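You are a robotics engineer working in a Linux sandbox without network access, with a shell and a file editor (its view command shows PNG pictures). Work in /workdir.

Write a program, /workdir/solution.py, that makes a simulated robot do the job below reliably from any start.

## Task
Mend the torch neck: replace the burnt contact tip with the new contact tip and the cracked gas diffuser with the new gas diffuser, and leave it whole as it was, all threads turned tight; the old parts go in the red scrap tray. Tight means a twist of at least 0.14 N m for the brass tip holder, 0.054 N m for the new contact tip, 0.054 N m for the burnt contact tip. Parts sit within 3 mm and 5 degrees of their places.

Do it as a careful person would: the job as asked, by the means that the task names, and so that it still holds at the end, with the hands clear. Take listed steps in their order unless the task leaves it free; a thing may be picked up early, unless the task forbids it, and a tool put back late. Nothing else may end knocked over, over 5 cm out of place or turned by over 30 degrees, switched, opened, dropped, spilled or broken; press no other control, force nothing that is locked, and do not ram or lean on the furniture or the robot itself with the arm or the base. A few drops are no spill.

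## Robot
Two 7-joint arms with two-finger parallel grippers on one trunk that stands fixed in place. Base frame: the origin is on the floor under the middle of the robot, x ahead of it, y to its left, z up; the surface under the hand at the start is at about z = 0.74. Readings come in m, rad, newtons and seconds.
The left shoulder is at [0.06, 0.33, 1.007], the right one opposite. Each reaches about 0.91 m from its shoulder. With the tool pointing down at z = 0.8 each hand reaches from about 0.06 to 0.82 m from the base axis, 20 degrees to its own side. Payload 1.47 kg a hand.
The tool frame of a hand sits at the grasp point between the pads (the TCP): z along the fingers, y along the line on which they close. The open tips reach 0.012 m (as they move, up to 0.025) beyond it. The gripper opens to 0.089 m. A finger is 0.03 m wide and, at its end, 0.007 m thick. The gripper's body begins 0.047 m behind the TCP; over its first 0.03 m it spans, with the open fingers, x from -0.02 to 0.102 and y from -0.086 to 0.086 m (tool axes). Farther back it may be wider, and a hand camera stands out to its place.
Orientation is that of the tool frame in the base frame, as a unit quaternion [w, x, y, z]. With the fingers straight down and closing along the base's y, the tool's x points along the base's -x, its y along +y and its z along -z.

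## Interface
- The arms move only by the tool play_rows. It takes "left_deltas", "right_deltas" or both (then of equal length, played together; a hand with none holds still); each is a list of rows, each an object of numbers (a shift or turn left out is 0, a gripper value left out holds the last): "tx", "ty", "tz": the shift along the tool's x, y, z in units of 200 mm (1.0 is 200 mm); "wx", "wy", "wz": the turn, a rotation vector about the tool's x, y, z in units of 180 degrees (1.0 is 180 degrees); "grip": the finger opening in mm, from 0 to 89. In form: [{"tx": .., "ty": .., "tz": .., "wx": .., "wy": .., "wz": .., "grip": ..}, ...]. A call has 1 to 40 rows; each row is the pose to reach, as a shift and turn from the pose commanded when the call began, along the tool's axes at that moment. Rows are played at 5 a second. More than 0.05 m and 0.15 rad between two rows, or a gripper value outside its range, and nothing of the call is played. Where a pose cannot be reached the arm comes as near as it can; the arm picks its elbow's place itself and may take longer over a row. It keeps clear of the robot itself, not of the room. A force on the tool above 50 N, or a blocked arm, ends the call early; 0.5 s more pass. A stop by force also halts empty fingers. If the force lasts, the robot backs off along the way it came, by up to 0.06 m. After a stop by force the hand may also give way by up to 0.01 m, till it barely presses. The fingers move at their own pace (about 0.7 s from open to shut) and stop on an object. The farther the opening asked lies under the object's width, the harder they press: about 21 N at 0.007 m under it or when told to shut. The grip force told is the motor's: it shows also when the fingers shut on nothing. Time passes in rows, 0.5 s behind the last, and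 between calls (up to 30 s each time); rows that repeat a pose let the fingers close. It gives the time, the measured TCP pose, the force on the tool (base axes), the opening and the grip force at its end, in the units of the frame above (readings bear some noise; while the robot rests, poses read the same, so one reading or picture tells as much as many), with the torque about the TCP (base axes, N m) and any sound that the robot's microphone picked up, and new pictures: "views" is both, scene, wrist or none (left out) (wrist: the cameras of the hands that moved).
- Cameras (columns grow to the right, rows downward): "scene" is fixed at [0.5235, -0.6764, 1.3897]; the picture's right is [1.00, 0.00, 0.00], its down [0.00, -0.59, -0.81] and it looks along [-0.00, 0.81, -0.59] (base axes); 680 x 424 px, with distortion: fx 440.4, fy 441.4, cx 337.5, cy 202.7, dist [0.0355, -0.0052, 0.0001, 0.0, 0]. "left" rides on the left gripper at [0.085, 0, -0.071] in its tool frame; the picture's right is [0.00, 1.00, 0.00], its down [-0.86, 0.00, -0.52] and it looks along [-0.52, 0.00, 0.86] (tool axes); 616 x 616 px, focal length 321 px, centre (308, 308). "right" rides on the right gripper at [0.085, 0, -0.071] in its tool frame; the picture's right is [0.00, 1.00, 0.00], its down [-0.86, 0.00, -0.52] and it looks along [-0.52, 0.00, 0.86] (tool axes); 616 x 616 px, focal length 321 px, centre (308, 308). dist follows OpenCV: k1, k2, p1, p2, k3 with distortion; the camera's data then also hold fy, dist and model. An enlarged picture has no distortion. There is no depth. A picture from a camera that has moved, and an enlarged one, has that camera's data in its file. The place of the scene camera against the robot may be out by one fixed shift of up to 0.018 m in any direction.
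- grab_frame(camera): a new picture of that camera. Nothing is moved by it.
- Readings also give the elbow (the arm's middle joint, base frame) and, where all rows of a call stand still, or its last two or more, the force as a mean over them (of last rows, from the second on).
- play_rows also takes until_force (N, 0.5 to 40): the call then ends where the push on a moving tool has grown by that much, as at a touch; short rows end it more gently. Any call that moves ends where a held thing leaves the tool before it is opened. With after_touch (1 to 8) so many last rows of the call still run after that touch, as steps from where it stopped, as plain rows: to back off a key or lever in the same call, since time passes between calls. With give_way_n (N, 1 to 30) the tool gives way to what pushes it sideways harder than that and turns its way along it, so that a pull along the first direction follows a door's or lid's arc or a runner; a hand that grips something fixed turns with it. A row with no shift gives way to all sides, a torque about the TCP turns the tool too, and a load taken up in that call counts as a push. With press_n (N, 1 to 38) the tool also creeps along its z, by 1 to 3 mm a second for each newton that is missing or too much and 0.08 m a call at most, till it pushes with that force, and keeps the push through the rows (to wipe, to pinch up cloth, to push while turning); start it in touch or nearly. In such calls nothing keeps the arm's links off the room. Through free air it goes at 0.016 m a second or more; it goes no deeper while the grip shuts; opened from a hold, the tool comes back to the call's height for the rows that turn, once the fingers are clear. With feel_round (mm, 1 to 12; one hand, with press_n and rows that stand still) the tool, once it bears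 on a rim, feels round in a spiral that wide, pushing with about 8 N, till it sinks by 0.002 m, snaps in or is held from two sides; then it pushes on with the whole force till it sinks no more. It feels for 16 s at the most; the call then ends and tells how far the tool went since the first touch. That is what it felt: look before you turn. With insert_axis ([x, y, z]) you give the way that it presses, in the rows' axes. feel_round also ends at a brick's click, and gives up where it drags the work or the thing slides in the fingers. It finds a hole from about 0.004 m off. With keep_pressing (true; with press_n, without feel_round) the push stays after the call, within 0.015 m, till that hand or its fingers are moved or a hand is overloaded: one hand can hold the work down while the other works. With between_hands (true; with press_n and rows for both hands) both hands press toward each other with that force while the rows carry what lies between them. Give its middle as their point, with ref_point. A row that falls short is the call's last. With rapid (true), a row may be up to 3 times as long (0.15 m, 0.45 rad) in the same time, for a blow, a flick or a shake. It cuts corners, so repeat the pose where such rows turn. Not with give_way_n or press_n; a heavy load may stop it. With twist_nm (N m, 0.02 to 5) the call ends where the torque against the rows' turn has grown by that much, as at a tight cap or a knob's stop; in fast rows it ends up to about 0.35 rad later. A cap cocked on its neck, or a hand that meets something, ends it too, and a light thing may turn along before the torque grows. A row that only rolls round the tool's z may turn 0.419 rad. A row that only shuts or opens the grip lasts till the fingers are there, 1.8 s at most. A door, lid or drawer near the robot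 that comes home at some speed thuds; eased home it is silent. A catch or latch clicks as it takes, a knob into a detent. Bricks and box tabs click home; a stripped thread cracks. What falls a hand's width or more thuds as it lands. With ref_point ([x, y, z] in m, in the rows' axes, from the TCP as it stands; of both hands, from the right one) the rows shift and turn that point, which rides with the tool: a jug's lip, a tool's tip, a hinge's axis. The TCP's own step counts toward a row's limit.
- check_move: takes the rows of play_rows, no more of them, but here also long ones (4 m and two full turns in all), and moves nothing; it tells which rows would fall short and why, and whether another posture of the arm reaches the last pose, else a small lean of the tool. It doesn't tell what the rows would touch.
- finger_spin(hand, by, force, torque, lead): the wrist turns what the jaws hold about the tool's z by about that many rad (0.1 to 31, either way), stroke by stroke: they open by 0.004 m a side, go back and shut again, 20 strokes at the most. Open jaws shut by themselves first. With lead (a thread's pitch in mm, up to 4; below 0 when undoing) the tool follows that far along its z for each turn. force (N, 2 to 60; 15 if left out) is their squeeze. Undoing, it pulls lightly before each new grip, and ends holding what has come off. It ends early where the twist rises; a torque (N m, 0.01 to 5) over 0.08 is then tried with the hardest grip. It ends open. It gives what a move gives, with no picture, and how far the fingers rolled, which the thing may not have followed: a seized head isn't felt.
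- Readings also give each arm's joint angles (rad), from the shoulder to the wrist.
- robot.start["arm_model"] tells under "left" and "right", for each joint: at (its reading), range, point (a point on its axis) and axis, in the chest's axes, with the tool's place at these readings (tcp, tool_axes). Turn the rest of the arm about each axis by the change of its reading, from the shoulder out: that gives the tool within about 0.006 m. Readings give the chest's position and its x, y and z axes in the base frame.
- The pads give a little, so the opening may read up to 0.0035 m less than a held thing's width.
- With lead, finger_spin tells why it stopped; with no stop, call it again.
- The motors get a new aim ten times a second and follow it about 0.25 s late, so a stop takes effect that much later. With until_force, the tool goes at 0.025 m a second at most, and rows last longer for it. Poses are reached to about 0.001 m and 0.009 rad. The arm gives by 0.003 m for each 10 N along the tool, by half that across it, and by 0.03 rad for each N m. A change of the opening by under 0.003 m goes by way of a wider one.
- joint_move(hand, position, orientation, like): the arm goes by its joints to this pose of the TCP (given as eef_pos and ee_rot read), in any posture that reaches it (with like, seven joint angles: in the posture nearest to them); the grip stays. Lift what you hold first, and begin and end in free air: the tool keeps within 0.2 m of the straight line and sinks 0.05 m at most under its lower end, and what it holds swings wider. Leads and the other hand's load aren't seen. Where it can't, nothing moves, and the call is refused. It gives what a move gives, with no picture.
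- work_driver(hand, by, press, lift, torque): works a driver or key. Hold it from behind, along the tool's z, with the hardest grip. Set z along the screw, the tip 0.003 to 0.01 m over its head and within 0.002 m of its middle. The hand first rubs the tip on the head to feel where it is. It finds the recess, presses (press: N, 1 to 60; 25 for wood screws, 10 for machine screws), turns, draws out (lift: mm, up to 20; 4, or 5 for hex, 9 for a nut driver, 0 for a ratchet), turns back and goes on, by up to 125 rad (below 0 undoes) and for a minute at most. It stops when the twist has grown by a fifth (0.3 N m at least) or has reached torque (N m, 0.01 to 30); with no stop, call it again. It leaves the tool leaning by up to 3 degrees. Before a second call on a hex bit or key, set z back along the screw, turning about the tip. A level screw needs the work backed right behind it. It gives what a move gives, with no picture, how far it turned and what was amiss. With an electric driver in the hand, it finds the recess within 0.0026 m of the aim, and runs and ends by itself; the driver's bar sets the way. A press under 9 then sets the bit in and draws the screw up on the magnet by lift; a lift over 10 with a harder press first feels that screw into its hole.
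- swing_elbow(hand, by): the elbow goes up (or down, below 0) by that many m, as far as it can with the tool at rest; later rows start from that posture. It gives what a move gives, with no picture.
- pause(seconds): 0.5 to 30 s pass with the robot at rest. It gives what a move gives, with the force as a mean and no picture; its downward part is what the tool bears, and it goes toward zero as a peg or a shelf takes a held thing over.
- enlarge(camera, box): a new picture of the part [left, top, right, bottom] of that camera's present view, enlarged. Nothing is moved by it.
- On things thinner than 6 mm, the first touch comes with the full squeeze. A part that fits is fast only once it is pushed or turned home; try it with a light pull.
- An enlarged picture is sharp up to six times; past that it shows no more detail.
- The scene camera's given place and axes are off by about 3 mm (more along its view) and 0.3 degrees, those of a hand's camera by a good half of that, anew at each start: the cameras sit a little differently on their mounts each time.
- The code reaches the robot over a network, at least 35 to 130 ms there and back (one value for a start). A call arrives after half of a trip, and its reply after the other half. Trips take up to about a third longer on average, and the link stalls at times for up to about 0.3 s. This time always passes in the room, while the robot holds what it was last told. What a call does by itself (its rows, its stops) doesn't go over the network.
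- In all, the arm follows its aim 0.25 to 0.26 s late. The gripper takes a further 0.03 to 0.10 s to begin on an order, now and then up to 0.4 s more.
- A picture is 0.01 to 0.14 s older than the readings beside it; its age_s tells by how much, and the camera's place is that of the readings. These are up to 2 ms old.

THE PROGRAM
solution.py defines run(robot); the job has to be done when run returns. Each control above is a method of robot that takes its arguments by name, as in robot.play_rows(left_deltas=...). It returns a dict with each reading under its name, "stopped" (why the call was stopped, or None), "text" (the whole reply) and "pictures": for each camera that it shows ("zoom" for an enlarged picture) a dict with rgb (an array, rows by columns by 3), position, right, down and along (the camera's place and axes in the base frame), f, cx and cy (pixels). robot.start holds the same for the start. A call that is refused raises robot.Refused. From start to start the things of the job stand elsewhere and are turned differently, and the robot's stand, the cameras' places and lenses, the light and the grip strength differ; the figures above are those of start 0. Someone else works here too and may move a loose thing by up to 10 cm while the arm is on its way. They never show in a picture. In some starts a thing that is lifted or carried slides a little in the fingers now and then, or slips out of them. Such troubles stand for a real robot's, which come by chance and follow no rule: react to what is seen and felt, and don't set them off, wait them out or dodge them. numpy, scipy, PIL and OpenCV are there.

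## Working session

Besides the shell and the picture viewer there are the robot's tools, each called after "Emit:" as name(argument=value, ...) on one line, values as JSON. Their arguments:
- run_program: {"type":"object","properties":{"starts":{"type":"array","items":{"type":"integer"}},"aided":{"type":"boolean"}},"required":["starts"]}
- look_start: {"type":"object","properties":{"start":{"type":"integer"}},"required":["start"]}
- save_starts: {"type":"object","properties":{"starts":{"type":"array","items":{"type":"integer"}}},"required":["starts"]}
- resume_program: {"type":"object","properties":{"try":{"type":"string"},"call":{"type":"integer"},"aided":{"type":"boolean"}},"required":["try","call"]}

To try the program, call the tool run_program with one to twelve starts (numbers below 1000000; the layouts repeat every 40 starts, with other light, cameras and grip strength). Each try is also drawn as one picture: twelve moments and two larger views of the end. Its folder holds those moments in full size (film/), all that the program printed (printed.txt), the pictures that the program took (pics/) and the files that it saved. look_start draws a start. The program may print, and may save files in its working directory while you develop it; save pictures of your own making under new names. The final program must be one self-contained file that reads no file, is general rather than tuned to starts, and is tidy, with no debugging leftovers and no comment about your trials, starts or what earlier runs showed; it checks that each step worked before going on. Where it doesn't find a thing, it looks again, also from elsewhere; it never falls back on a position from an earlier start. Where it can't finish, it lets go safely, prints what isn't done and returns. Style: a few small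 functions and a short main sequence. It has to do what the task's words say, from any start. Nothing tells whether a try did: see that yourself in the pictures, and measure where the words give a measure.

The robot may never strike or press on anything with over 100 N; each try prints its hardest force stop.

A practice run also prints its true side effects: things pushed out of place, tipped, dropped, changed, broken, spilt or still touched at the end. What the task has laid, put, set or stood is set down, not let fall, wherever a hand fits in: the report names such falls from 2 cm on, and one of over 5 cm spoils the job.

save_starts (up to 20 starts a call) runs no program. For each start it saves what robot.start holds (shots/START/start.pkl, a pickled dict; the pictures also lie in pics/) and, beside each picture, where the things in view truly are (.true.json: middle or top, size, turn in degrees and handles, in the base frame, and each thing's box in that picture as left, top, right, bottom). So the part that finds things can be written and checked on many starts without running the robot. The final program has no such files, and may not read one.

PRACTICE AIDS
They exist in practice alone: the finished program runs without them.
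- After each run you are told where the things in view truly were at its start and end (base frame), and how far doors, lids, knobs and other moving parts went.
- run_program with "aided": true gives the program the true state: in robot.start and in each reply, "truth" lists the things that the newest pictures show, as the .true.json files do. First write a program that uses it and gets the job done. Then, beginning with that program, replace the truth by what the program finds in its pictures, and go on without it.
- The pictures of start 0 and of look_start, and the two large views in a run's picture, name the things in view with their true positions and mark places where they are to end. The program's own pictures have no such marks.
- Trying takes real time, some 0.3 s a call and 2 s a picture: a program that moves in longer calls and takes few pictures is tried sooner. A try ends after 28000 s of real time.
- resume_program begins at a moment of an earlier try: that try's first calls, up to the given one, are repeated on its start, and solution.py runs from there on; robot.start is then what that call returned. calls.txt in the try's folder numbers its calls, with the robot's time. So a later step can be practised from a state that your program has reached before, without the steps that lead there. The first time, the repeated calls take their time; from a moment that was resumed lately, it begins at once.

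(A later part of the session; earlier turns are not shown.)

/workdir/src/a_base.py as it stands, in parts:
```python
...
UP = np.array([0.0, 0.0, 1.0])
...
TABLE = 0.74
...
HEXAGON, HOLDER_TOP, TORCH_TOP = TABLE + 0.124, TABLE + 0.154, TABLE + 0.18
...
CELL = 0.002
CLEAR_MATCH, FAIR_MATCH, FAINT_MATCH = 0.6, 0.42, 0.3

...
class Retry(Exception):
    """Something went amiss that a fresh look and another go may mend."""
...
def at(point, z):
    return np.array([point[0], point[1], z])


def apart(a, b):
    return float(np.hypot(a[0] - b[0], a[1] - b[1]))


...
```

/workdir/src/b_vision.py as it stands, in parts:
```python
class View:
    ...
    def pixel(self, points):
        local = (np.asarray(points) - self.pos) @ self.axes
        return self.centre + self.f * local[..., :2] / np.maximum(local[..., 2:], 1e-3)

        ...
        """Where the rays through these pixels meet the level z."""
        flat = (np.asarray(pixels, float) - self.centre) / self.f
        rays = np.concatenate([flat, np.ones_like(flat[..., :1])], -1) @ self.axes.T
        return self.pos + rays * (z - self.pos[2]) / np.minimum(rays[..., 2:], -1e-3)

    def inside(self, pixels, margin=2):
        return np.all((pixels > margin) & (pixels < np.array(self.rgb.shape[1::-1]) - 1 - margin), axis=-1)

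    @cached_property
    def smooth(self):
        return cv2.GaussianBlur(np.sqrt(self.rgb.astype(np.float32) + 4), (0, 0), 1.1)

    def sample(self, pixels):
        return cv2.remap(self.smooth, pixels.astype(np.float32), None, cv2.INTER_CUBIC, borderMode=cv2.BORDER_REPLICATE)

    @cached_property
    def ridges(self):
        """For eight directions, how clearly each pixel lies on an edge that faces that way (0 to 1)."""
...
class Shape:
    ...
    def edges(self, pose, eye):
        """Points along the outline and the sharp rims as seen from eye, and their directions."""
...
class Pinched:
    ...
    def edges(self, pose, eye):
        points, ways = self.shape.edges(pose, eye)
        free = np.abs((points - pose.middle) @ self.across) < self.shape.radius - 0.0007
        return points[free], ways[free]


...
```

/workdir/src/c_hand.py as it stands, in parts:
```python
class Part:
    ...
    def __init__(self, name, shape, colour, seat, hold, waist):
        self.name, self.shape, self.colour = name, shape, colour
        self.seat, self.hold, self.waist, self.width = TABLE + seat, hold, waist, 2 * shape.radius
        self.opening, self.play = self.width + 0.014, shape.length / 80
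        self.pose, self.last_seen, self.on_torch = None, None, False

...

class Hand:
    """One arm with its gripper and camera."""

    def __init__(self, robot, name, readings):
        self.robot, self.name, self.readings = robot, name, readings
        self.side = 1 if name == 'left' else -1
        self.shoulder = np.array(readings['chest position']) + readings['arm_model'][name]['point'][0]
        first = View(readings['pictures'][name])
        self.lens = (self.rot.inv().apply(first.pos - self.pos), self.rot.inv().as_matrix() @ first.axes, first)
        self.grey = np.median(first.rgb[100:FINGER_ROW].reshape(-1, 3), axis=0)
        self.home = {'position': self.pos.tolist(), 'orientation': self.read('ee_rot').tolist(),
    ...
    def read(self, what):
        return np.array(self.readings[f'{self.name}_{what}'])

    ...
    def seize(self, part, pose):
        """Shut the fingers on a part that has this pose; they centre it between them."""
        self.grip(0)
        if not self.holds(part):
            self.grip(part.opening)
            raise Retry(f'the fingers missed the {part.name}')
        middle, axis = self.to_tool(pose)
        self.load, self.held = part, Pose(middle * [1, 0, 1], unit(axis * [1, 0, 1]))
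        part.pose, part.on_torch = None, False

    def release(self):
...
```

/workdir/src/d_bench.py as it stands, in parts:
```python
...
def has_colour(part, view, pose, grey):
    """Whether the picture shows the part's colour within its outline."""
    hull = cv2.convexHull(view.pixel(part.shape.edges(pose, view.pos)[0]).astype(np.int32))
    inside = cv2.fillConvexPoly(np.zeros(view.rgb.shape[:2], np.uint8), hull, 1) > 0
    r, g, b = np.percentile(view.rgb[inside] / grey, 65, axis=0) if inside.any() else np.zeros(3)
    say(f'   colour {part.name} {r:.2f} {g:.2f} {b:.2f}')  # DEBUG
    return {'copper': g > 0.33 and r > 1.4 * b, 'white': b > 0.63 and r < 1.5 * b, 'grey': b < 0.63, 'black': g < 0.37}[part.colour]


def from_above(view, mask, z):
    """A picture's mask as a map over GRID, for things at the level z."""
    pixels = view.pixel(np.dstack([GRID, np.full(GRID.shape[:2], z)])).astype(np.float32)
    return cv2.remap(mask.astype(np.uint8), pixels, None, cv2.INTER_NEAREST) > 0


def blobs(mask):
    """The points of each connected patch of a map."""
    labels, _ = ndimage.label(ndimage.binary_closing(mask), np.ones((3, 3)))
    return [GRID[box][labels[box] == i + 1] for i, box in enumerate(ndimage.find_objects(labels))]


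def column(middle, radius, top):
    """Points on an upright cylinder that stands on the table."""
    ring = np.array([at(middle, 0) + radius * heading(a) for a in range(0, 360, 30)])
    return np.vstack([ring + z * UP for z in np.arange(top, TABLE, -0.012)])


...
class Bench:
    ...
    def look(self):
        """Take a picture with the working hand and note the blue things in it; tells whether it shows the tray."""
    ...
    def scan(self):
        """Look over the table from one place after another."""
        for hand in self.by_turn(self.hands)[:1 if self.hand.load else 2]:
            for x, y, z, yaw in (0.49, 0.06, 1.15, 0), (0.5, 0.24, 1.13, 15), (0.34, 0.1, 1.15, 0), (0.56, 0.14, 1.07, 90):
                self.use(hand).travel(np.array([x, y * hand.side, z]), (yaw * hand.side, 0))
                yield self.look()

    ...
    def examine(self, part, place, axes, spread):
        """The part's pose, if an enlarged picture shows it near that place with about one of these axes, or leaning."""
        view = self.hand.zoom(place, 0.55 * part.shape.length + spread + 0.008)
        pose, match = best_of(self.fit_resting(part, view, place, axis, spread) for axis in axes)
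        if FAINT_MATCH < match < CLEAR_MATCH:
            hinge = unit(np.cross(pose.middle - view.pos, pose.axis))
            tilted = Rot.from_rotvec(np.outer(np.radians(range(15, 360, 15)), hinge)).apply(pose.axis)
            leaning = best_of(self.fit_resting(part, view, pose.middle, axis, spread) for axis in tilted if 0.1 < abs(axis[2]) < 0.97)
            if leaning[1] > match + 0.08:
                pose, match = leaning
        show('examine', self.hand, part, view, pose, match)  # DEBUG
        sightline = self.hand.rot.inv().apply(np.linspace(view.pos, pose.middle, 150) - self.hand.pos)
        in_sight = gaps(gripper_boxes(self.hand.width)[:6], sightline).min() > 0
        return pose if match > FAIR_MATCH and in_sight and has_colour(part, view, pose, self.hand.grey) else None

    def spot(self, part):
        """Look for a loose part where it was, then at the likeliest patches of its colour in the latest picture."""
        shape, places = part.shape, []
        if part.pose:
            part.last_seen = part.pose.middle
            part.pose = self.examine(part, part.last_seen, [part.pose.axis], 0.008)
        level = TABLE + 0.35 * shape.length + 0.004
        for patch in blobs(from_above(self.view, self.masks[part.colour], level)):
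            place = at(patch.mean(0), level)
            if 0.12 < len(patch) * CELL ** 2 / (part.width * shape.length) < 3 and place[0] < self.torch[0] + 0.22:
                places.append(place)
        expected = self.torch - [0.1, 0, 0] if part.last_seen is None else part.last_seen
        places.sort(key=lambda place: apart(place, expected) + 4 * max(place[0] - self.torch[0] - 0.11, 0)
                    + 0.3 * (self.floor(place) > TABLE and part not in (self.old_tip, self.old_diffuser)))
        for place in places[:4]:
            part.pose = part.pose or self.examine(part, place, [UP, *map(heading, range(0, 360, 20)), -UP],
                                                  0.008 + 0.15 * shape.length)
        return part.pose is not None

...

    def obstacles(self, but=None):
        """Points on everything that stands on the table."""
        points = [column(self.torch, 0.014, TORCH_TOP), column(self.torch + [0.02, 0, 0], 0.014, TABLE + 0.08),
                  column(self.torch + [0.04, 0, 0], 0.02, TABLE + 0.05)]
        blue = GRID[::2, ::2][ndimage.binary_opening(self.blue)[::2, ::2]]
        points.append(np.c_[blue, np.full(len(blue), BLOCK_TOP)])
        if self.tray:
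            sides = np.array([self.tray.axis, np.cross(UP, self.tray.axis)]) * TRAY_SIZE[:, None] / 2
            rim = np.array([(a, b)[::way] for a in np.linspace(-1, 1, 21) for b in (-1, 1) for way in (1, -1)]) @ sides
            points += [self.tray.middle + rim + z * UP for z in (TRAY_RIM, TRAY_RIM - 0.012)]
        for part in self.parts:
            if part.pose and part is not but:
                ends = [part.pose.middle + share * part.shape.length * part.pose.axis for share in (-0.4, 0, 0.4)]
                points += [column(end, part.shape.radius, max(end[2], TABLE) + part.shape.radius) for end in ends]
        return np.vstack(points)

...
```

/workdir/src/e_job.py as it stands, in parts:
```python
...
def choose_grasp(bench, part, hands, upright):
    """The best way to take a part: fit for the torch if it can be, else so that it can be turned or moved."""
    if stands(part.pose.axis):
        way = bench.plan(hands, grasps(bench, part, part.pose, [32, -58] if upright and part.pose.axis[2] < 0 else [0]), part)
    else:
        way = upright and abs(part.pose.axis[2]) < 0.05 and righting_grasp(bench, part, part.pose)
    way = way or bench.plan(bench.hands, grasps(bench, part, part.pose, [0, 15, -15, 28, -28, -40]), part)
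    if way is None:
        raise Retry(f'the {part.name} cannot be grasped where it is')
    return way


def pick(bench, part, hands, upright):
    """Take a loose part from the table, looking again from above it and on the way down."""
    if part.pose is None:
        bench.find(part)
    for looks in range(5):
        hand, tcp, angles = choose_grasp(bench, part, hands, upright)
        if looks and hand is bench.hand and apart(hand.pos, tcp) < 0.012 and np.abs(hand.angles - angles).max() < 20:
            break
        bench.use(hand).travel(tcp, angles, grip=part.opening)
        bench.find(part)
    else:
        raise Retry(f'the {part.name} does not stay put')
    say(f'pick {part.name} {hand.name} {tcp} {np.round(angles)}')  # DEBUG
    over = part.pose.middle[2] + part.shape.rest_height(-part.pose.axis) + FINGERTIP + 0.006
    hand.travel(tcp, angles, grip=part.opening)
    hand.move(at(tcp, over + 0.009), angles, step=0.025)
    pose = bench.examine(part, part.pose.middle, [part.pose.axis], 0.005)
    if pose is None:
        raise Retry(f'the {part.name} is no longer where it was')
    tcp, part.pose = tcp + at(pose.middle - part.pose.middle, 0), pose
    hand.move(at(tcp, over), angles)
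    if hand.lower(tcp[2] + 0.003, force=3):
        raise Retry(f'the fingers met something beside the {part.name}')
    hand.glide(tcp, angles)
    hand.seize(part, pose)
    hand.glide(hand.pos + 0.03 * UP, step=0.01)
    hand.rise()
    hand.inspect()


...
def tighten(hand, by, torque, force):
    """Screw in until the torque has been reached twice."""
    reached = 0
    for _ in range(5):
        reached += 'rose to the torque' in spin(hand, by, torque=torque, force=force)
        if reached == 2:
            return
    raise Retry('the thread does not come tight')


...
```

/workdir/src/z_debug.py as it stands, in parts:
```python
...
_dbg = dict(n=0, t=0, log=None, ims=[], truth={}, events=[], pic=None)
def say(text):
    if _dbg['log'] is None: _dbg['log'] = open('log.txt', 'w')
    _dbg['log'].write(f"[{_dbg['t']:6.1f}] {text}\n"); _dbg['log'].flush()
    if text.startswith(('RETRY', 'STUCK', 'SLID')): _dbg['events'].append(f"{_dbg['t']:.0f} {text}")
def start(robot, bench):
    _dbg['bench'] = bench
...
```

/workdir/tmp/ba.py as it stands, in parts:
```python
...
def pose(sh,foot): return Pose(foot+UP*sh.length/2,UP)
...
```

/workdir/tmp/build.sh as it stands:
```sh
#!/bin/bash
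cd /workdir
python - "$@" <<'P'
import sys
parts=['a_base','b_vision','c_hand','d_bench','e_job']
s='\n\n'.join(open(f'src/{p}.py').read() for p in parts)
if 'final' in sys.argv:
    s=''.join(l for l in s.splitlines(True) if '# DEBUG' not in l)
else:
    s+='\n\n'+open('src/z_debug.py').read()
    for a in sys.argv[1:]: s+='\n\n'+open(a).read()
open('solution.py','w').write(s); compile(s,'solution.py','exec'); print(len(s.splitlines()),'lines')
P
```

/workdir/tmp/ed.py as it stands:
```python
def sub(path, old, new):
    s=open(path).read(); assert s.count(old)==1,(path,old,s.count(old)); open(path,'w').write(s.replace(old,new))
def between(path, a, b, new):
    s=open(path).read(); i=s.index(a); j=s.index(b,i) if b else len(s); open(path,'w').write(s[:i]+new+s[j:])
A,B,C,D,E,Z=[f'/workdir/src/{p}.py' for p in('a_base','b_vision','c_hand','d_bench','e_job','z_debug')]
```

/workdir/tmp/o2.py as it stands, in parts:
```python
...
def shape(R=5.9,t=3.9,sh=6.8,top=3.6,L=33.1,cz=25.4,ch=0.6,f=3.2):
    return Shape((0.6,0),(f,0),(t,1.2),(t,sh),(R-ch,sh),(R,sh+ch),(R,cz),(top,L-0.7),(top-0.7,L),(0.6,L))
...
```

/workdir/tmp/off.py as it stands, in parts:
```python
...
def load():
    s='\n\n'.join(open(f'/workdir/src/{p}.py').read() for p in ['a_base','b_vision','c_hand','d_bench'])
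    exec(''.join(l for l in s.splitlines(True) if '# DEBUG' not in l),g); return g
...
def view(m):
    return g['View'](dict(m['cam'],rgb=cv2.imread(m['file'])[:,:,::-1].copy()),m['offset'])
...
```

Emit:
run_program(starts=[39,0,1,2,3,4,13,14], aided=true)

```text
start 39: the program ran to its end; ended at 213 s after 150 calls; force stops 0; side effects: none; picture: runs/024_start39/film.png
truly, at the start (base frame, m): new gas diffuser middle [0.434, 0.117, 0.749], turned 176.0 degrees; new contact tip middle [0.615, 0.083, 0.756], turned 28.0 degrees; copper nozzle middle [0.545, -0.05, 0.879], turned -90.0 degrees; burnt contact tip middle [0.545, -0.05, 0.904], turned -90.0 degrees; neck scrap tray top [0.504, -0.235, 0.744], turned 159.0 degrees
truly, at the end (base frame, m): brown insulator middle [0.545, -0.05, 0.86], turned -90.0 degrees; new gas diffuser middle [0.434, 0.117, 0.749], turned 176.0 degrees; brass tip holder middle [0.545, -0.05, 0.879], turned -90.0 degrees; new contact tip middle [0.544, -0.049, 0.937], turned 13.0 degrees; copper nozzle middle [0.404, -0.009, 0.78], turned -97.0 degrees; burnt contact tip middle [0.545, -0.05, 0.904], turned -90.0 degrees; cracked gas diffuser middle [0.545, -0.05, 0.883], turned -90.0 degrees; neck scrap tray top [0.504, -0.235, 0.744], turned 159.0 degrees; red scrap tray middle [0.504, -0.235, 0.752], turned 159.0 degrees; leaflet middle [0.807, -0.039, 0.873], turned -77.0 degrees
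tip:STUCK@81(annot be grasped where it is)

start 0: the program ran to its end; ended at 122 s after 93 calls; force stops 0; side effects: none; picture: runs/024_start0/film.png
truly, at the start (base frame, m): new gas diffuser middle [0.503, 0.086, 0.749], turned 62.0 degrees; new contact tip middle [0.532, 0.311, 0.756], turned -14.0 degrees; copper nozzle middle [0.595, 0.0, 0.879], turned -90.0 degrees; burnt contact tip middle [0.595, 0.0, 0.904], turned -90.0 degrees; neck scrap tray top [0.532, -0.197, 0.744], turned -63.0 degrees
truly, at the end (base frame, m): brown insulator middle [0.595, 0.0, 0.86], turned -90.0 degrees; new gas diffuser middle [0.503, 0.086, 0.749], turned 62.0 degrees; brass tip holder middle [0.595, 0.0, 0.879], turned -90.0 degrees; new contact tip middle [0.51, 0.39, 0.746], turned 90.0 degrees; copper nozzle middle [0.416, 0.0, 0.78], turned -92.0 degrees; burnt contact tip middle [0.595, 0.0, 0.904], turned -90.0 degrees; cracked gas diffuser middle [0.595, 0.0, 0.883], turned -90.0 degrees; neck scrap tray top [0.532, -0.197, 0.744], turned -63.0 degrees; red scrap tray middle [0.532, -0.197, 0.752], turned -63.0 degrees
tip:STUCK@87(annot be grasped where it is)

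start 1: the program ran to its end; ended at 234 s after 185 calls; force stops 0; side effects: none; picture: runs/024_start1/film.png
truly, at the start (base frame, m): new gas diffuser middle [0.478, 0.24, 0.749], turned 164.0 degrees; new contact tip middle [0.464, 0.095, 0.756], turned 133.0 degrees; copper nozzle middle [0.545, 0.05, 0.879], turned -90.0 degrees; burnt contact tip middle [0.545, 0.05, 0.904], turned -90.0 degrees; neck scrap tray top [0.564, -0.133, 0.744], turned -121.0 degrees
truly, at the end (base frame, m): brown insulator middle [0.545, 0.05, 0.86], turned -90.0 degrees; new gas diffuser middle [0.545, 0.05, 0.901], turned 105.0 degrees; brass tip holder middle [0.545, 0.05, 0.879], turned -90.0 degrees; new contact tip middle [0.464, 0.093, 0.756], turned 44.0 degrees; copper nozzle middle [0.407, -0.01, 0.78], turned -90.0 degrees; burnt contact tip middle [0.545, 0.05, 0.904], turned -90.0 degrees; cracked gas diffuser middle [0.545, 0.05, 0.883], turned -90.0 degrees; neck scrap tray top [0.564, -0.133, 0.744], turned -121.0 degrees; leaflet middle [0.779, 0.125, 0.873], turned -83.0 degrees; red scrap tray middle [0.564, -0.133, 0.752], turned -121.0 degrees
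tip:119/2 dif:STUCK@210(annot be grasped where it is)

start 2: the program ran to its end; ended at 434 s after 338 calls; force stops 0; side effects: none; picture: runs/024_start2/film.png
truly, at the start (base frame, m): new gas diffuser middle [0.587, 0.014, 0.749], turned 79.0 degrees; new contact tip middle [0.554, -0.024, 0.756], turned -84.0 degrees; copper nozzle middle [0.545, -0.1, 0.879], turned -90.0 degrees; burnt contact tip middle [0.545, -0.1, 0.904], turned -90.0 degrees; neck scrap tray top [0.511, -0.304, 0.744], turned -55.0 degrees
truly, at the end (base frame, m): brown insulator middle [0.545, -0.1, 0.86], turned -90.0 degrees; new gas diffuser middle [0.585, 0.012, 0.749], turned -75.0 degrees; brass tip holder middle [0.545, -0.1, 0.879], turned -90.0 degrees; new contact tip middle [0.414, 0.283, 0.746], turned -51.0 degrees; copper nozzle middle [0.386, -0.019, 0.78], turned -118.0 degrees; burnt contact tip middle [0.545, -0.1, 0.904], turned -90.0 degrees; cracked gas diffuser middle [0.545, -0.1, 0.883], turned -90.0 degrees; neck scrap tray top [0.511, -0.304, 0.744], turned -55.0 degrees; leaflet middle [0.771, -0.049, 0.873], turned -101.0 degrees
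tip:93/1 dif:121/3 noz:39/1 tip:STUCK@394(annot be grasped where it is)

start 3: the program ran to its end; ended at 227 s after 173 calls; force stops 0; side effects: neck diffuser on the floor; picture: runs/024_start3/film.png
truly, at the start (base frame, m): new gas diffuser middle [0.426, 0.224, 0.749], turned -69.0 degrees; new contact tip middle [0.471, -0.247, 0.756], turned 130.0 degrees; copper nozzle middle [0.545, -0.05, 0.879], turned -90.0 degrees; burnt contact tip middle [0.545, -0.05, 0.904], turned -90.0 degrees; neck scrap tray top [0.551, -0.256, 0.744], turned -86.0 degrees; red scrap tray middle [0.551, -0.256, 0.752], turned -86.0 degrees
truly, at the end (base frame, m): brown insulator middle [0.545, -0.05, 0.86], turned -90.0 degrees; brass tip holder middle [0.545, -0.05, 0.879], turned -90.0 degrees; new contact tip middle [0.405, -0.149, 0.756], turned -66.0 degrees; copper nozzle middle [0.406, -0.012, 0.78], turned -96.0 degrees; burnt contact tip middle [0.545, -0.05, 0.904], turned -90.0 degrees; cracked gas diffuser middle [0.545, -0.05, 0.883], turned -90.0 degrees; neck scrap tray top [0.553, -0.256, 0.744], turned -88.0 degrees; red scrap tray middle [0.553, -0.256, 0.752], turned -88.0 degrees
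tip:102/1 dif:STUCK@199(annot be grasped where it is)

start 4: the program ran to its end; ended at 207 s after 154 calls; force stops 0; side effects: none; picture: runs/024_start4/film.png
truly, at the start (base frame, m): new gas diffuser middle [0.496, 0.042, 0.749], turned 128.0 degrees; new contact tip middle [0.512, -0.158, 0.756], turned 90.0 degrees; copper nozzle middle [0.595, -0.1, 0.879], turned -90.0 degrees; burnt contact tip middle [0.595, -0.1, 0.904], turned -90.0 degrees; neck scrap tray top [0.595, -0.306, 0.744], turned -88.0 degrees
truly, at the end (base frame, m): brown insulator middle [0.595, -0.1, 0.86], turned -90.0 degrees; new gas diffuser middle [0.595, -0.1, 0.901], turned 131.0 degrees; brass tip holder middle [0.595, -0.1, 0.879], turned -90.0 degrees; new contact tip middle [0.511, -0.158, 0.756], turned -79.0 degrees; copper nozzle middle [0.434, -0.06, 0.78], turned -84.0 degrees; burnt contact tip middle [0.595, -0.1, 0.904], turned -90.0 degrees; cracked gas diffuser middle [0.595, -0.1, 0.883], turned -90.0 degrees; neck scrap tray top [0.595, -0.306, 0.744], turned -88.0 degrees; red scrap tray middle [0.595, -0.306, 0.752], turned -88.0 degrees; leaflet middle [0.847, -0.225, 0.873], turned -80.0 degrees
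tip:86/1 dif:STUCK@182(annot be grasped where it is)

start 13: the program ran to its end; ended at 753 s after 581 calls; force stops 0; side effects: none; picture: runs/024_start13/film.png
truly, at the start (base frame, m): new gas diffuser middle [0.455, 0.047, 0.749], turned 124.0 degrees; new contact tip middle [0.578, 0.093, 0.756], turned 107.0 degrees; copper nozzle middle [0.545, -0.1, 0.879], turned -90.0 degrees; burnt contact tip middle [0.545, -0.1, 0.904], turned -90.0 degrees; neck scrap tray top [0.548, -0.308, 0.744], turned -98.0 degrees
truly, at the end (base frame, m): brown insulator middle [0.545, -0.1, 0.86], turned -90.0 degrees; new gas diffuser middle [0.545, -0.1, 0.901], turned -30.0 degrees; brass tip holder middle [0.545, -0.1, 0.879], turned -90.0 degrees; burnt contact tip middle [0.545, -0.1, 0.904], turned -90.0 degrees; cracked gas diffuser middle [0.545, -0.1, 0.883], turned -90.0 degrees; neck scrap tray top [0.548, -0.308, 0.744], turned -98.0 degrees; leaflet middle [0.77, -0.109, 0.873], turned -77.0 degrees; red scrap tray middle [0.548, -0.308, 0.752], turned -98.0 degrees
tip:126/2 dif:45/1 noz:160/3 tip:202/3 dif:STUCK@680(er is no longer where it was)

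start 14: the program ran to its end; ended at 400 s after 308 calls; force stops 0; side effects: none; picture: runs/024_start14/film.png
truly, at the start (base frame, m): new gas diffuser middle [0.655, 0.143, 0.749], turned -113.0 degrees; new contact tip middle [0.568, 0.046, 0.756], turned 85.0 degrees; copper nozzle middle [0.645, -0.05, 0.879], turned -90.0 degrees; burnt contact tip middle [0.645, -0.05, 0.904], turned -90.0 degrees; neck scrap tray top [0.564, -0.112, 0.744], turned -77.0 degrees
truly, at the end (base frame, m): brown insulator middle [0.645, -0.05, 0.86], turned -90.0 degrees; new gas diffuser middle [0.404, -0.107, 0.749], turned -12.0 degrees; brass tip holder middle [0.645, -0.05, 0.879], turned -90.0 degrees; new contact tip middle [0.57, 0.048, 0.756], turned -116.0 degrees; copper nozzle middle [0.573, -0.027, 0.78], turned -72.0 degrees; burnt contact tip middle [0.645, -0.05, 0.904], turned -90.0 degrees; cracked gas diffuser middle [0.645, -0.05, 0.883], turned -90.0 degrees; neck scrap tray top [0.564, -0.112, 0.744], turned -77.0 degrees; red scrap tray middle [0.564, -0.112, 0.752], turned -77.0 degrees; leaflet middle [0.862, 0.051, 0.873], turned -93.0 degrees
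tip:107/2 dif:151/4 noz:STUCK@378(annot be grasped where it is)
```

```bash
cd /workdir && for s in 0 2 3 14; do echo "--- $s"; tac runs/024_start$s/log.txt | sed '/== drop test/q' | tac | grep -v "^\[.*\]       \.\|   tray" | cut -c1-150 | awk '!s[substr($0,20,60)]++' | sed -n 5,14p; done
```

```text
--- 0
[  97.6]    see#74 examine new contact tip l s=0.66 [0.531  0.3102 0.7563] ax [0. 0. 1.] TRUE [0.532, 0.311, 0.756] tilt 0
[  97.6]    colour new contact tip 0.77 0.46 0.31
[ 107.0]    see#82 inspect new contact tip l s=0.80 same=True tool [-0.3  0.  20.2] ax [ 0.001  0.    -1.   ] exp [-0.3 -0.  19.8] TRUE [-1.2  0.3 19.
[ 109.4] DROPPED near [ 0.5949 -0.001   0.9994]
[ 112.1] RETRY cycle: the new contact tip slipped out of the fingers
[ 112.1]    see#87 examine new contact tip l s=0.37 [0.6321 0.0034 0.752 ] ax [-0.17  0.99  0.  ] TRUE [0.51, 0.39, 0.746] tilt 90
[ 112.1]    see#88 examine new contact tip l s=0.35 [0.6373 0.0042 0.7521] ax [-0.2   0.98  0.  ] TRUE [0.51, 0.39, 0.746] tilt 90
[ 120.7]    see#92 examine new contact tip l s=0.28 [ 0.414  -0.0105  0.7565] ax [0. 0. 1.] TRUE [0.51, 0.39, 0.746] tilt 90
[ 120.7]    see#93 examine new contact tip l s=0.44 [ 0.6443 -0.0123  0.7521] ax [-0.3  -0.95  0.  ] TRUE [0.51, 0.39, 0.746] tilt 90
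[ 120.7]    colour new contact tip 0.81 0.58 0.36
--- 2
[ 405.7]    colour new contact tip 0.75 0.52 0.38
[ 405.7] pick new contact tip right [ 0.5556 -0.0261  0.776 ] [-105.    0.]
[ 409.5]    see#319 examine new contact tip r s=0.66 [ 0.5556 -0.0266  0.7564] ax [-0.    0.01  1.  ] TRUE [0.556, -0.027, 0.756] tilt 0
[ 409.5]    colour new contact tip 0.70 0.43 0.27
[ 419.2]    see#327 inspect new contact tip r s=0.74 same=True tool [-0.1 -0.1 20.4] ax [ 0.007  0.001 -1.   ] exp [ 0.5 -0.  20.6] TRUE [ 0.6 -0.1 20
[ 422.5] DROPPED near [ 0.5455 -0.0993  0.9989]
[ 424.9] RETRY cycle: the new contact tip slipped out of the fingers
[ 424.9]    see#332 examine new contact tip r s=0.38 [ 0.5873 -0.1103  0.752 ] ax [-0.25 -0.97  0.  ] TRUE [0.414, 0.283, 0.746] tilt 90
[ 424.9]    see#333 examine new contact tip r s=0.38 [ 0.5874 -0.1103  0.752 ] ax [-0.26 -0.96  0.  ] TRUE [0.414, 0.283, 0.746] tilt 90
[ 432.7]    see#337 examine new contact tip r s=0.29 [ 0.3825 -0.0172  0.7565] ax [0. 0. 1.] TRUE [0.414, 0.283, 0.746] tilt 90
--- 3
[ 206.8]    see#156 examine new gas diffuser l s=0.79 [0.4252 0.2232 0.7492] ax [0. 0. 1.] TRUE [0.426, 0.224, 0.749] tilt 0
[ 206.8]    colour new gas diffuser 1.11 1.05 1.01
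[ 215.8]    see#164 inspect new gas diffuser l s=0.64 same=True tool [ 0.3 -0.4 20. ] ax [-0.004  0.    -1.   ] exp [-0.3  0.  20.3] TRUE [-0.5  0.2 1
[ 219.0] DROPPED near [ 0.5448 -0.0495  1.0016]
[ 222.4] RETRY cycle: the new gas diffuser slipped out of the fingers
[ 222.4]    see#169 examine new gas diffuser l s=0.35 [ 0.6001 -0.0683  0.756 ] ax [0. 1. 0.] TRUE [0.517, 1.015, 0.01] tilt 90
[ 227.1]    see#173 examine new gas diffuser l s=0.45 [0.7129 0.0257 0.75  ] ax [ 0.01 -1.    0.  ] TRUE [0.521, 1.054, 0.01] tilt 90
[ 227.1]    colour new gas diffuser 1.56 1.47 1.38
[ 227.1] RETRY cycle: the new gas diffuser cannot be grasped where it is
[ 227.1] STUCK the new gas diffuser cannot be grasped where it is
--- 14
[ 384.9]    see#295 examine nozzle r s=0.64 [0.4218 0.0121 0.7804] ax [ 0. -0.  1.] TRUE [0.421, 0.012, 0.78] tilt 0
[ 384.9]    colour nozzle 0.79 0.53 0.37
[ 395.5]    see#303 inspect nozzle r s=0.79 same=True tool [-0.3  0.  10.7] ax [-0.003  0.002 -1.   ] exp [-0.5  0.  11.1] TRUE [-0.4 -0.3 10.6] tilt 
[ 397.6] DROPPED near [ 0.6478 -0.0509  1.0021]
[ 400.1] RETRY cycle: the nozzle slipped out of the fingers
[ 400.1]    see#308 examine nozzle r s=0.47 [ 0.6734 -0.0596  0.7864] ax [ 0.  0. -1.] TRUE [0.573, -0.027, 0.78] tilt 0
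[ 400.1]    colour nozzle 0.50 0.40 0.33
[ 400.1] RETRY cycle: the nozzle cannot be grasped where it is
[ 400.1] STUCK the nozzle cannot be grasped where it is
```

```bash
cd /workdir && python - <<'P'
exec(open('/workdir/tmp/ed.py').read())
sub(A,"CLEAR_MATCH, FAIR_MATCH, FAINT_MATCH = 0.6, 0.42, 0.3","CLEAR_MATCH, GOOD_MATCH, FAIR_MATCH, FAINT_MATCH = 0.6, 0.5, 0.42, 0.3")
sub(C,"self.pose, self.last_seen, self.on_torch = None, None, False","self.pose, self.last_seen, self.on_torch, self.doubtful = None, None, False, []")
sub(C,'''

class Hand:''','''
    def doubt(self, why):
        """Forget its pose, so that it is sought elsewhere first."""
        self.doubtful.append(self.pose.middle)
        self.pose = None
        return Retry(f'the {self.name} {why}')


class Hand:''')
sub(C,"        part.pose, part.on_torch = None, False\n","        part.pose, part.on_torch, part.doubtful = None, False, []\n")
sub(D,'''    hull = cv2.convexHull(view.pixel(part.shape.edges(pose, view.pos)[0]).astype(np.int32))
    inside = cv2.fillConvexPoly(np.zeros(view.rgb.shape[:2], np.uint8), hull, 1) > 0
''','''    inside = view.hull(part.shape.edges(pose, view.pos)[0])
''')
sub(B,'''    @cached_property
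    def smooth''','''    def hull(self, points):
        """The mask of the pixels that these points enclose."""
        corners = cv2.convexHull(self.pixel(points).astype(np.int32))
        return cv2.fillConvexPoly(np.zeros(self.rgb.shape[:2], np.uint8), corners, 1) > 0

    @cached_property
    def smooth''')
sub(D,"return pose if match > FAIR_MATCH and in_sight and has_colour(part, view, pose, self.hand.grey) else None",
 "enough = match > (FAIR_MATCH if len(axes) == 1 else GOOD_MATCH)\n        return pose if enough and in_sight and has_colour(part, view, pose, self.hand.grey) else None")
between(D,"    def spot(self, part):","    def obstacles(",'''    def candidates(self, part):
        """Where the latest picture has patches of the part's colour and size, the likeliest first."""
        level, expected = TABLE + 0.35 * part.shape.length + 0.004, self.torch - [0.1, 0, 0] if part.last_seen is None else part.last_seen
        head = column(self.torch, 0.015, TORCH_TOP, TABLE + 0.075)
        patches = blobs(from_above(self.view, self.masks[part.colour] & ~self.view.hull(head), level))
        places = [at(patch.mean(0), level) for patch in patches if 0.12 < len(patch) * CELL ** 2 / (part.width * part.shape.length) < 3]
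        taken = [other.pose.middle for other in self.parts if other.pose and other is not part] + part.doubtful
        places = [place for place in places if place[0] < self.torch[0] + 0.22 and all(apart(place, other) > 0.015 for other in taken)]
        return sorted(places, key=lambda place: apart(place, expected) + 4 * max(place[0] - self.torch[0] - 0.11, 0))

    def spot(self, part):
        """Look for a loose part where it was, then wherever else the latest picture suggests."""
        if part.pose:
            part.last_seen = part.pose.middle
            part.pose = self.examine(part, part.last_seen, [part.pose.axis], 0.008)
        for place in self.candidates(part)[:4]:
            part.pose = part.pose or self.examine(part, place, [UP, *map(heading, range(0, 360, 20)), -UP], 0.008 + 0.15 * part.shape.length)
        return part.pose is not None

    def find(self, part):
        """Look for a loose part from where the hand is, then from all over the table."""
        self.look()
        if not (self.spot(part) or any(self.spot(part) for _ in self.scan())):
            part.doubtful = []
            raise Retry(f'the {part.name} is nowhere to be seen')

''')
sub(D,'''def column(middle, radius, top):
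    """Points on an upright cylinder that stands on the table."""''','''def column(middle, radius, top, foot=TABLE):
    """Points on an upright cylinder."""''')
sub(D,"np.arange(top, TABLE, -0.012)","np.arange(top, foot, -0.012)")
sub(E,"raise Retry(f'the {part.name} cannot be grasped where it is')","raise part.doubt('cannot be grasped where it is')")
sub(E,"raise Retry(f'the {part.name} does not stay put')","raise part.doubt('does not stay put')")
sub(E,'''    if pose is None:
        raise Retry(f'the {part.name} is no longer where it was')''','''    if pose is None:
        raise part.doubt('is no longer where it was')''')
sub(E,'''    for _ in range(5):
        try:''','''    for _ in range(8):
        try:''')
P
cat > tmp/x5.py <<'P'
import random
_drop = dict(left=None, done=set(), rng=None)
_call, _seize = Hand.call, Hand.seize
def call(self, control, **a):
    rows = a.get(self.name + '_deltas')
    if rows and self.load and _drop['left'] is not None and 'grip' not in rows[-1] and 'press_n' not in a:
        if _drop['left'] < len(rows):
            for r in rows[_drop['left']:]: r['grip'] = round(self.width * 1000 + 6, 1)
            _drop['left'] = None
            _call(self, control, **a)
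            say(f'DROPPED {self.load.name} near {self.pos}')
            return _call(self, control, **{self.name + '_deltas': [dict(grip=0)] * 3})
        _drop['left'] -= len(rows)
    return _call(self, control, **a)
def seize(self, part, pose):
    on = part.on_torch
    _seize(self, part, pose)
    _drop['rng'] = _drop['rng'] or random.Random(int(self.robot.start['right_eef_pos'][0] * 1e4) + SEED)
    _drop['left'] = None
    if (part.name, on) not in _drop['done'] and (on or 'new' in part.name or 'noz' in part.name):
        _drop['done'].add((part.name, on))
        _drop['left'] = _drop['rng'].randint(12, 30) if on else _drop['rng'].randint(4, 26)
Hand.call, Hand.seize = call, seize
def finish(bench):
    print('t', _dbg['t'], ' | '.join(e.split(' ')[0] + ' ' + e[-30:] for e in _dbg['events'] if 'slipped' not in e and 'SLID' not in e)[:420])
SEED = 1
P
tmp/build.sh tmp/x5.py
```

```text
1214 lines
```

Emit:
run_program(starts=[39,0,1,2,3,4,13,14], aided=true)

```text
start 39: the program ran to its end; ended at 1414 s after 485 calls; force stops 0; side effects: neck nozzle was dropped, not set down; picture: runs/025_start39/film.png
truly, at the start (base frame, m): new gas diffuser middle [0.434, 0.117, 0.749], turned 176.0 degrees; new contact tip middle [0.615, 0.083, 0.756], turned 28.0 degrees; copper nozzle middle [0.545, -0.05, 0.879], turned -90.0 degrees; burnt contact tip middle [0.545, -0.05, 0.904], turned -90.0 degrees; neck scrap tray top [0.504, -0.235, 0.744], turned 159.0 degrees
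truly, at the end (base frame, m): brown insulator middle [0.545, -0.05, 0.86], turned -89.0 degrees; new gas diffuser middle [0.545, -0.05, 0.883], turned -161.0 degrees; brass tip holder middle [0.545, -0.05, 0.879], turned -101.0 degrees; new contact tip middle [0.545, -0.05, 0.904], turned 83.0 degrees; copper nozzle middle [0.546, -0.051, 0.879], turned -120.0 degrees; burnt contact tip middle [0.484, -0.221, 0.75], turned -120.0 degrees; cracked gas diffuser middle [0.526, -0.241, 0.753], turned -91.0 degrees; neck scrap tray top [0.504, -0.235, 0.744], turned 159.0 degrees; red scrap tray middle [0.504, -0.235, 0.752], turned 159.0 degrees
t 1414.1 735  contact tip does not come off | 949  contact tip does not come off

start 0: the program ran to its end; ended at 706 s after 364 calls; force stops 0; side effects: none; picture: runs/025_start0/film.png
truly, at the start (base frame, m): new gas diffuser middle [0.503, 0.086, 0.749], turned 62.0 degrees; new contact tip middle [0.532, 0.311, 0.756], turned -14.0 degrees; copper nozzle middle [0.595, 0.0, 0.879], turned -90.0 degrees; burnt contact tip middle [0.595, 0.0, 0.904], turned -90.0 degrees; neck scrap tray top [0.532, -0.197, 0.744], turned -63.0 degrees
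truly, at the end (base frame, m): brown insulator middle [0.595, 0.0, 0.86], turned -90.0 degrees; new gas diffuser middle [0.595, 0.0, 0.883], turned 106.0 degrees; brass tip holder middle [0.595, 0.0, 0.879], turned -104.0 degrees; new contact tip middle [0.595, 0.0, 0.904], turned 158.0 degrees; copper nozzle middle [0.595, 0.0, 0.879], turned -100.0 degrees; burnt contact tip middle [0.52, -0.175, 0.75], turned 30.0 degrees; cracked gas diffuser middle [0.542, -0.217, 0.753], turned -140.0 degrees; neck scrap tray top [0.532, -0.197, 0.744], turned -63.0 degrees; red scrap tray middle [0.532, -0.197, 0.752], turned -63.0 degrees
t 706.2

start 1: the program ran to its end; ended at 667 s after 343 calls; force stops 0; side effects: none; picture: runs/025_start1/film.png
truly, at the start (base frame, m): new gas diffuser middle [0.478, 0.24, 0.749], turned 164.0 degrees; new contact tip middle [0.464, 0.095, 0.756], turned 133.0 degrees; copper nozzle middle [0.545, 0.05, 0.879], turned -90.0 degrees; burnt contact tip middle [0.545, 0.05, 0.904], turned -90.0 degrees; neck scrap tray top [0.564, -0.133, 0.744], turned -121.0 degrees
truly, at the end (base frame, m): brown insulator middle [0.545, 0.05, 0.86], turned -90.0 degrees; new gas diffuser middle [0.545, 0.05, 0.883], turned 104.0 degrees; brass tip holder middle [0.545, 0.05, 0.879], turned -104.0 degrees; new contact tip middle [0.545, 0.05, 0.904], turned 81.0 degrees; copper nozzle middle [0.545, 0.049, 0.879], turned -102.0 degrees; burnt contact tip middle [0.578, -0.122, 0.75], turned 75.0 degrees; cracked gas diffuser middle [0.549, -0.103, 0.753], turned 169.0 degrees; neck scrap tray top [0.564, -0.133, 0.744], turned -121.0 degrees
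t 667.1

start 2: the program ran to its end; ended at 672 s after 480 calls; force stops 0; side effects: none; picture: runs/025_start2/film.png
truly, at the start (base frame, m): new gas diffuser middle [0.587, 0.014, 0.749], turned 79.0 degrees; new contact tip middle [0.554, -0.024, 0.756], turned -84.0 degrees; copper nozzle middle [0.545, -0.1, 0.879], turned -90.0 degrees; burnt contact tip middle [0.545, -0.1, 0.904], turned -90.0 degrees; neck scrap tray top [0.511, -0.304, 0.744], turned -55.0 degrees
truly, at the end (base frame, m): brown insulator middle [0.545, -0.1, 0.86], turned -90.0 degrees; new gas diffuser middle [0.698, 0.13, 0.75], turned -9.0 degrees; brass tip holder middle [0.545, -0.1, 0.879], turned -104.0 degrees; new contact tip middle [0.554, -0.024, 0.756], turned -84.0 degrees; copper nozzle middle [0.336, -0.016, 0.754], turned -96.0 degrees; burnt contact tip middle [0.498, -0.284, 0.75], turned -135.0 degrees; cracked gas diffuser middle [0.523, -0.322, 0.753], turned -163.0 degrees; neck scrap tray top [0.511, -0.304, 0.744], turned -55.0 degrees; red scrap tray middle [0.511, -0.304, 0.752], turned -55.0 degrees
Stopped, as the new gas diffuser is nowhere to be seen. Not done: fitting the new diffuser, fitting the new tip, putting the nozzle back.
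t 671.5 395  cannot be grasped where it is | 429  cannot be grasped where it is | 480  cannot be grasped where it is | 523 diffuser is nowhere to be seen | 544  cannot be grasped where it is | 584  cannot be grasped where it is | 667 diffuser is nowhere to be seen | 667 diffuser is nowhere to be seen

start 3: the program ran to its end; ended at 826 s after 458 calls; force stops 0; side effects: none; picture: runs/025_start3/film.png
truly, at the start (base frame, m): new gas diffuser middle [0.426, 0.224, 0.749], turned -69.0 degrees; new contact tip middle [0.471, -0.247, 0.756], turned 130.0 degrees; copper nozzle middle [0.545, -0.05, 0.879], turned -90.0 degrees; burnt contact tip middle [0.545, -0.05, 0.904], turned -90.0 degrees; neck scrap tray top [0.551, -0.256, 0.744], turned -86.0 degrees; red scrap tray middle [0.551, -0.256, 0.752], turned -86.0 degrees
truly, at the end (base frame, m): new gas diffuser middle [0.545, -0.05, 0.883], turned -100.0 degrees; new contact tip middle [0.545, -0.05, 0.904], turned -69.0 degrees; copper nozzle middle [0.546, -0.05, 0.879], turned -87.0 degrees; burnt contact tip middle [0.543, -0.248, 0.75], turned -175.0 degrees; cracked gas diffuser middle [0.564, -0.251, 0.754], turned -82.0 degrees; neck scrap tray top [0.551, -0.257, 0.744], turned -85.0 degrees; red scrap tray middle [0.551, -0.257, 0.752], turned -85.0 degrees
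t 826.4 339 tact tip is nowhere to be seen | 402 tact tip is nowhere to be seen

start 4: the program ran to its end; ended at 816 s after 370 calls; force stops 0; side effects: none; picture: runs/025_start4/film.png
truly, at the start (base frame, m): new gas diffuser middle [0.496, 0.042, 0.749], turned 128.0 degrees; new contact tip middle [0.512, -0.158, 0.756], turned 90.0 degrees; copper nozzle middle [0.595, -0.1, 0.879], turned -90.0 degrees; burnt contact tip middle [0.595, -0.1, 0.904], turned -90.0 degrees; neck scrap tray top [0.595, -0.306, 0.744], turned -88.0 degrees
truly, at the end (base frame, m): brown insulator middle [0.595, -0.1, 0.86], turned -90.0 degrees; new gas diffuser middle [0.595, -0.1, 0.886], turned -111.0 degrees; brass tip holder middle [0.595, -0.1, 0.882], turned -110.0 degrees; new contact tip middle [0.512, -0.158, 0.756], turned 90.0 degrees; copper nozzle middle [0.503, -0.076, 0.78], turned -80.0 degrees; burnt contact tip middle [0.582, -0.284, 0.76], turned 176.0 degrees; cracked gas diffuser middle [0.606, -0.268, 0.753], turned -131.0 degrees; neck scrap tray top [0.595, -0.306, 0.744], turned -88.0 degrees; red scrap tray middle [0.595, -0.306, 0.752], turned -88.0 degrees
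Stopped, as the new gas diffuser is not home. Not done: fitting the new diffuser, fitting the new tip, putting the nozzle back.
t 816.3 479  contact tip does not come off | 596 e new gas diffuser is not home | 667 e new gas diffuser is not home | 696 e new gas diffuser is not home | 732 e new gas diffuser is not home | 763 e new gas diffuser is not home | 812 e new gas diffuser is not home | 812 e new gas diffuser is not home

start 13: the program ran to its end; ended at 1142 s after 512 calls; force stops 0; side effects: none; picture: runs/025_start13/film.png
truly, at the start (base frame, m): new gas diffuser middle [0.455, 0.047, 0.749], turned 124.0 degrees; new contact tip middle [0.578, 0.093, 0.756], turned 107.0 degrees; copper nozzle middle [0.545, -0.1, 0.879], turned -90.0 degrees; burnt contact tip middle [0.545, -0.1, 0.904], turned -90.0 degrees; neck scrap tray top [0.548, -0.308, 0.744], turned -98.0 degrees
truly, at the end (base frame, m): brown insulator middle [0.545, -0.1, 0.86], turned -90.0 degrees; new gas diffuser middle [0.545, -0.1, 0.883], turned 91.0 degrees; brass tip holder middle [0.545, -0.1, 0.879], turned -103.0 degrees; new contact tip middle [0.545, -0.1, 0.904], turned -120.0 degrees; copper nozzle middle [0.545, -0.1, 0.879], turned -177.0 degrees; burnt contact tip middle [0.552, -0.286, 0.76], turned -149.0 degrees; cracked gas diffuser middle [0.547, -0.328, 0.753], turned 86.0 degrees; neck scrap tray top [0.548, -0.308, 0.744], turned -98.0 degrees; red scrap tray middle [0.548, -0.308, 0.752], turned -98.0 degrees
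t 1142.1 634  contact tip does not come off

start 14: the program ran to its end; ended at 825 s after 487 calls; force stops 0; side effects: none; picture: runs/025_start14/film.png
truly, at the start (base frame, m): new gas diffuser middle [0.655, 0.143, 0.749], turned -113.0 degrees; new contact tip middle [0.568, 0.046, 0.756], turned 85.0 degrees; copper nozzle middle [0.645, -0.05, 0.879], turned -90.0 degrees; burnt contact tip middle [0.645, -0.05, 0.904], turned -90.0 degrees; neck scrap tray top [0.564, -0.112, 0.744], turned -77.0 degrees
truly, at the end (base frame, m): brown insulator middle [0.645, -0.05, 0.86], turned -90.0 degrees; new gas diffuser middle [0.645, -0.05, 0.883], turned -77.0 degrees; brass tip holder middle [0.645, -0.05, 0.879], turned -105.0 degrees; new contact tip middle [0.645, -0.05, 0.904], turned -129.0 degrees; copper nozzle middle [0.595, -0.029, 0.756], turned 121.0 degrees; burnt contact tip middle [0.571, -0.089, 0.76], turned -106.0 degrees; cracked gas diffuser middle [0.584, -0.112, 0.753], turned -128.0 degrees; neck scrap tray top [0.563, -0.115, 0.744], turned -77.0 degrees
Stopped, as the nozzle cannot be grasped where it is. Not done: putting the nozzle back.
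t 825.3 684  cannot be grasped where it is | 724 e nozzle is nowhere to be seen | 734  cannot be grasped where it is | 772 e nozzle is nowhere to be seen | 772  cannot be grasped where it is | 812 e nozzle is nowhere to be seen | 821  cannot be grasped where it is | 821  cannot be grasped where it is
```

```bash
cd /workdir && sed "s/ j\[[^]]*\]//; s/'lead': np.float64([-0-9.]*), //" runs/025_start4/log.txt | grep "finger \|DROP\|RETRY\|==\|on torch\|height" | awk -F']' '{t=substr($1,2)+0; if (t>150 && t<600) print}' | cut -c1-260; echo; sed "s/ j\[[^]]*\]//; s/'lead': np.float64([-0-9.]*), //" runs/025_start13/log.txt | grep "finger \|DROP\|RETRY\|on torch" | awk -F']' '{t=substr($1,2)+0; if (t>330 && t<720) print}' | cut -c1-260
```

```text
[ 221.4]       .96 r finger 0 {'by': -31, 'force': 20} p[ 0.5952 -0.1     0.9264] a[-11.8   0.5] w18.7/0.0 F[-0.3 -0.1 -0.7] Tz0.03 !! ['fingers rolled: -15.882', 'strokes: 6']
[ 267.5]       .97 r finger 0 {'by': -31, 'force': 60} p[ 0.5942 -0.0998  0.9325] a[8.1 0.2] w12.0/28.0 F[-0.7  0.  -0.2] Tz-0.03 !! ['fingers rolled: -9.774', 'strokes: 4', 'stopped: it has come off its thread and is still held']
[ 272.4] DROPPED burnt contact tip near [ 0.5948 -0.0995  0.9691]
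[ 274.9] RETRY scrap: the burnt contact tip slipped out of the fingers
[ 277.6]    see#105 on torch burnt contact tip r s=0.75 [ 0.5951 -0.1     0.9086] ax [-0.  0.  1.] TRUE [0.595, -0.1, 0.909] tilt 0
[ 277.6]    height burnt contact tip 4.6 True
[ 353.6]       .109 r finger 0 {'by': -31, 'force': 20} p[ 0.5952 -0.0996  0.9313] a[7.3 0.4] w18.6/0.0 F[-0.1  0.3  0.3] Tz0.0 !! ['fingers rolled: -16.232', 'strokes: 6']
[ 415.9]       .110 r finger 0 {'by': -31, 'force': 60} p[ 0.5953 -0.0997  0.9338] a[27.2  0.6] w18.6/0.1 F[ 0.5 -0.8  0.4] Tz0.03 !! ['fingers rolled: -12.915', 'strokes: 5']
[ 478.8]       .111 r finger 0 {'by': -31, 'force': 60} p[ 0.5951 -0.0998  0.937 ] a[27.7  0.1] w18.6/0.0 F[ 1.   0.2 -0.6] Tz0.0 !! ['fingers rolled: -12.566', 'strokes: 5']
[ 478.8] RETRY scrap: the burnt contact tip does not come off
[ 482.9]    see#115 on torch burnt contact tip r s=0.76 [ 0.5951 -0.1     0.9117] ax [-0.  0.  1.] TRUE [0.595, -0.1, 0.911] tilt 0
[ 482.9]    height burnt contact tip 7.6 True
[ 518.4] == checking the tray
[ 518.4] == fitting the new diffuser
[ 541.8] DROPPED new gas diffuser near [ 0.5931 -0.1006  1.    ]
[ 544.5] RETRY fit_diffuser: the new gas diffuser slipped out of the fingers
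[ 547.0]    see#169 on torch new gas diffuser r s=0.23 [ 0.5949 -0.0995  0.8891] ax [ 0. -0.  1.] TRUE [0.544, -0.027, 0.749] tilt 0
[ 547.0]    height new gas diffuser 5.9 False
[ 595.6]    see#205 on torch new gas diffuser r s=0.66 [ 0.5947 -0.1     0.886 ] ax [-0. -0.  1.] TRUE [0.595, -0.1, 0.886] tilt 0
[ 595.6]    height new gas diffuser 2.8 True
[ 595.6] RETRY fit_diffuser: the new gas diffuser is not home
[ 595.6]    see#206 on torch new gas diffuser r s=0.68 [ 0.5947 -0.1     0.886 ] ax [ 0. -0.  1.] TRUE [0.595, -0.1, 0.886] tilt 0
[ 595.6]    height new gas diffuser 2.9 True

[ 343.6] DROPPED new gas diffuser near [0.4557 0.0462 0.9999]
[ 346.0] RETRY fit_diffuser: the new gas diffuser slipped out of the fingers
[ 381.6]    see#207 on torch new gas diffuser r s=0.73 [ 0.5454 -0.1003  0.8836] ax [-0.  0.  1.] TRUE [0.545, -0.1, 0.883] tilt 0
[ 410.7] DROPPED new contact tip near [ 0.5451 -0.1012  0.9361]
[ 433.0] RETRY fit_tip: the new contact tip slipped out of the fingers
[ 435.3]    see#250 on torch new contact tip l s=0.75 [ 0.5454 -0.1015  0.9089] ax [-0.  0.  1.] TRUE [0.545, -0.1, 0.909] tilt 0
[ 508.6]       .258 l finger 0 {'by': -31, 'force': 20} p[ 0.5454 -0.1004  0.931 ] a[302.9   0.7] w18.7/0.1 F[0.5 0.  0.1] Tz-0.02 !! ['fingers rolled: -17.802', 'strokes: 6']
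[ 571.7]       .259 l finger 0 {'by': -31, 'force': 60} p[ 0.5454 -0.1007  0.9324] a[302.8   1. ] w18.7/0.0 F[-0.9  0.5  0.2] Tz-0.02 !! ['fingers rolled: -12.566', 'strokes: 5']
[ 633.9]       .260 l finger 0 {'by': -31, 'force': 60} p[ 0.5452 -0.1011  0.9339] a[303.    0.7] w18.7/0.1 F[ 0.5 -0.5  0.6] Tz-0.01 !! ['fingers rolled: -12.566', 'strokes: 5']
[ 633.9] RETRY fit_tip: the new contact tip does not come off
[ 645.5]    see#265 on torch new contact tip l s=0.75 [ 0.5454 -0.1012  0.9084] ax [-0.  0.  1.] TRUE [0.545, -0.1, 0.909] tilt 0
[ 679.2]       .269 l finger 0 {'by': -31, 'force': 20} p[ 0.545  -0.1     0.9287] a[165.8   0.3] w19.1/0.1 F[-0.6 -0.8 -1.2] Tz0.03 !! ['fingers rolled: -5.48', 'strokes: 4', 'stopped: it turns too hard, or the strokes slip, at about 0.11 N m']
```

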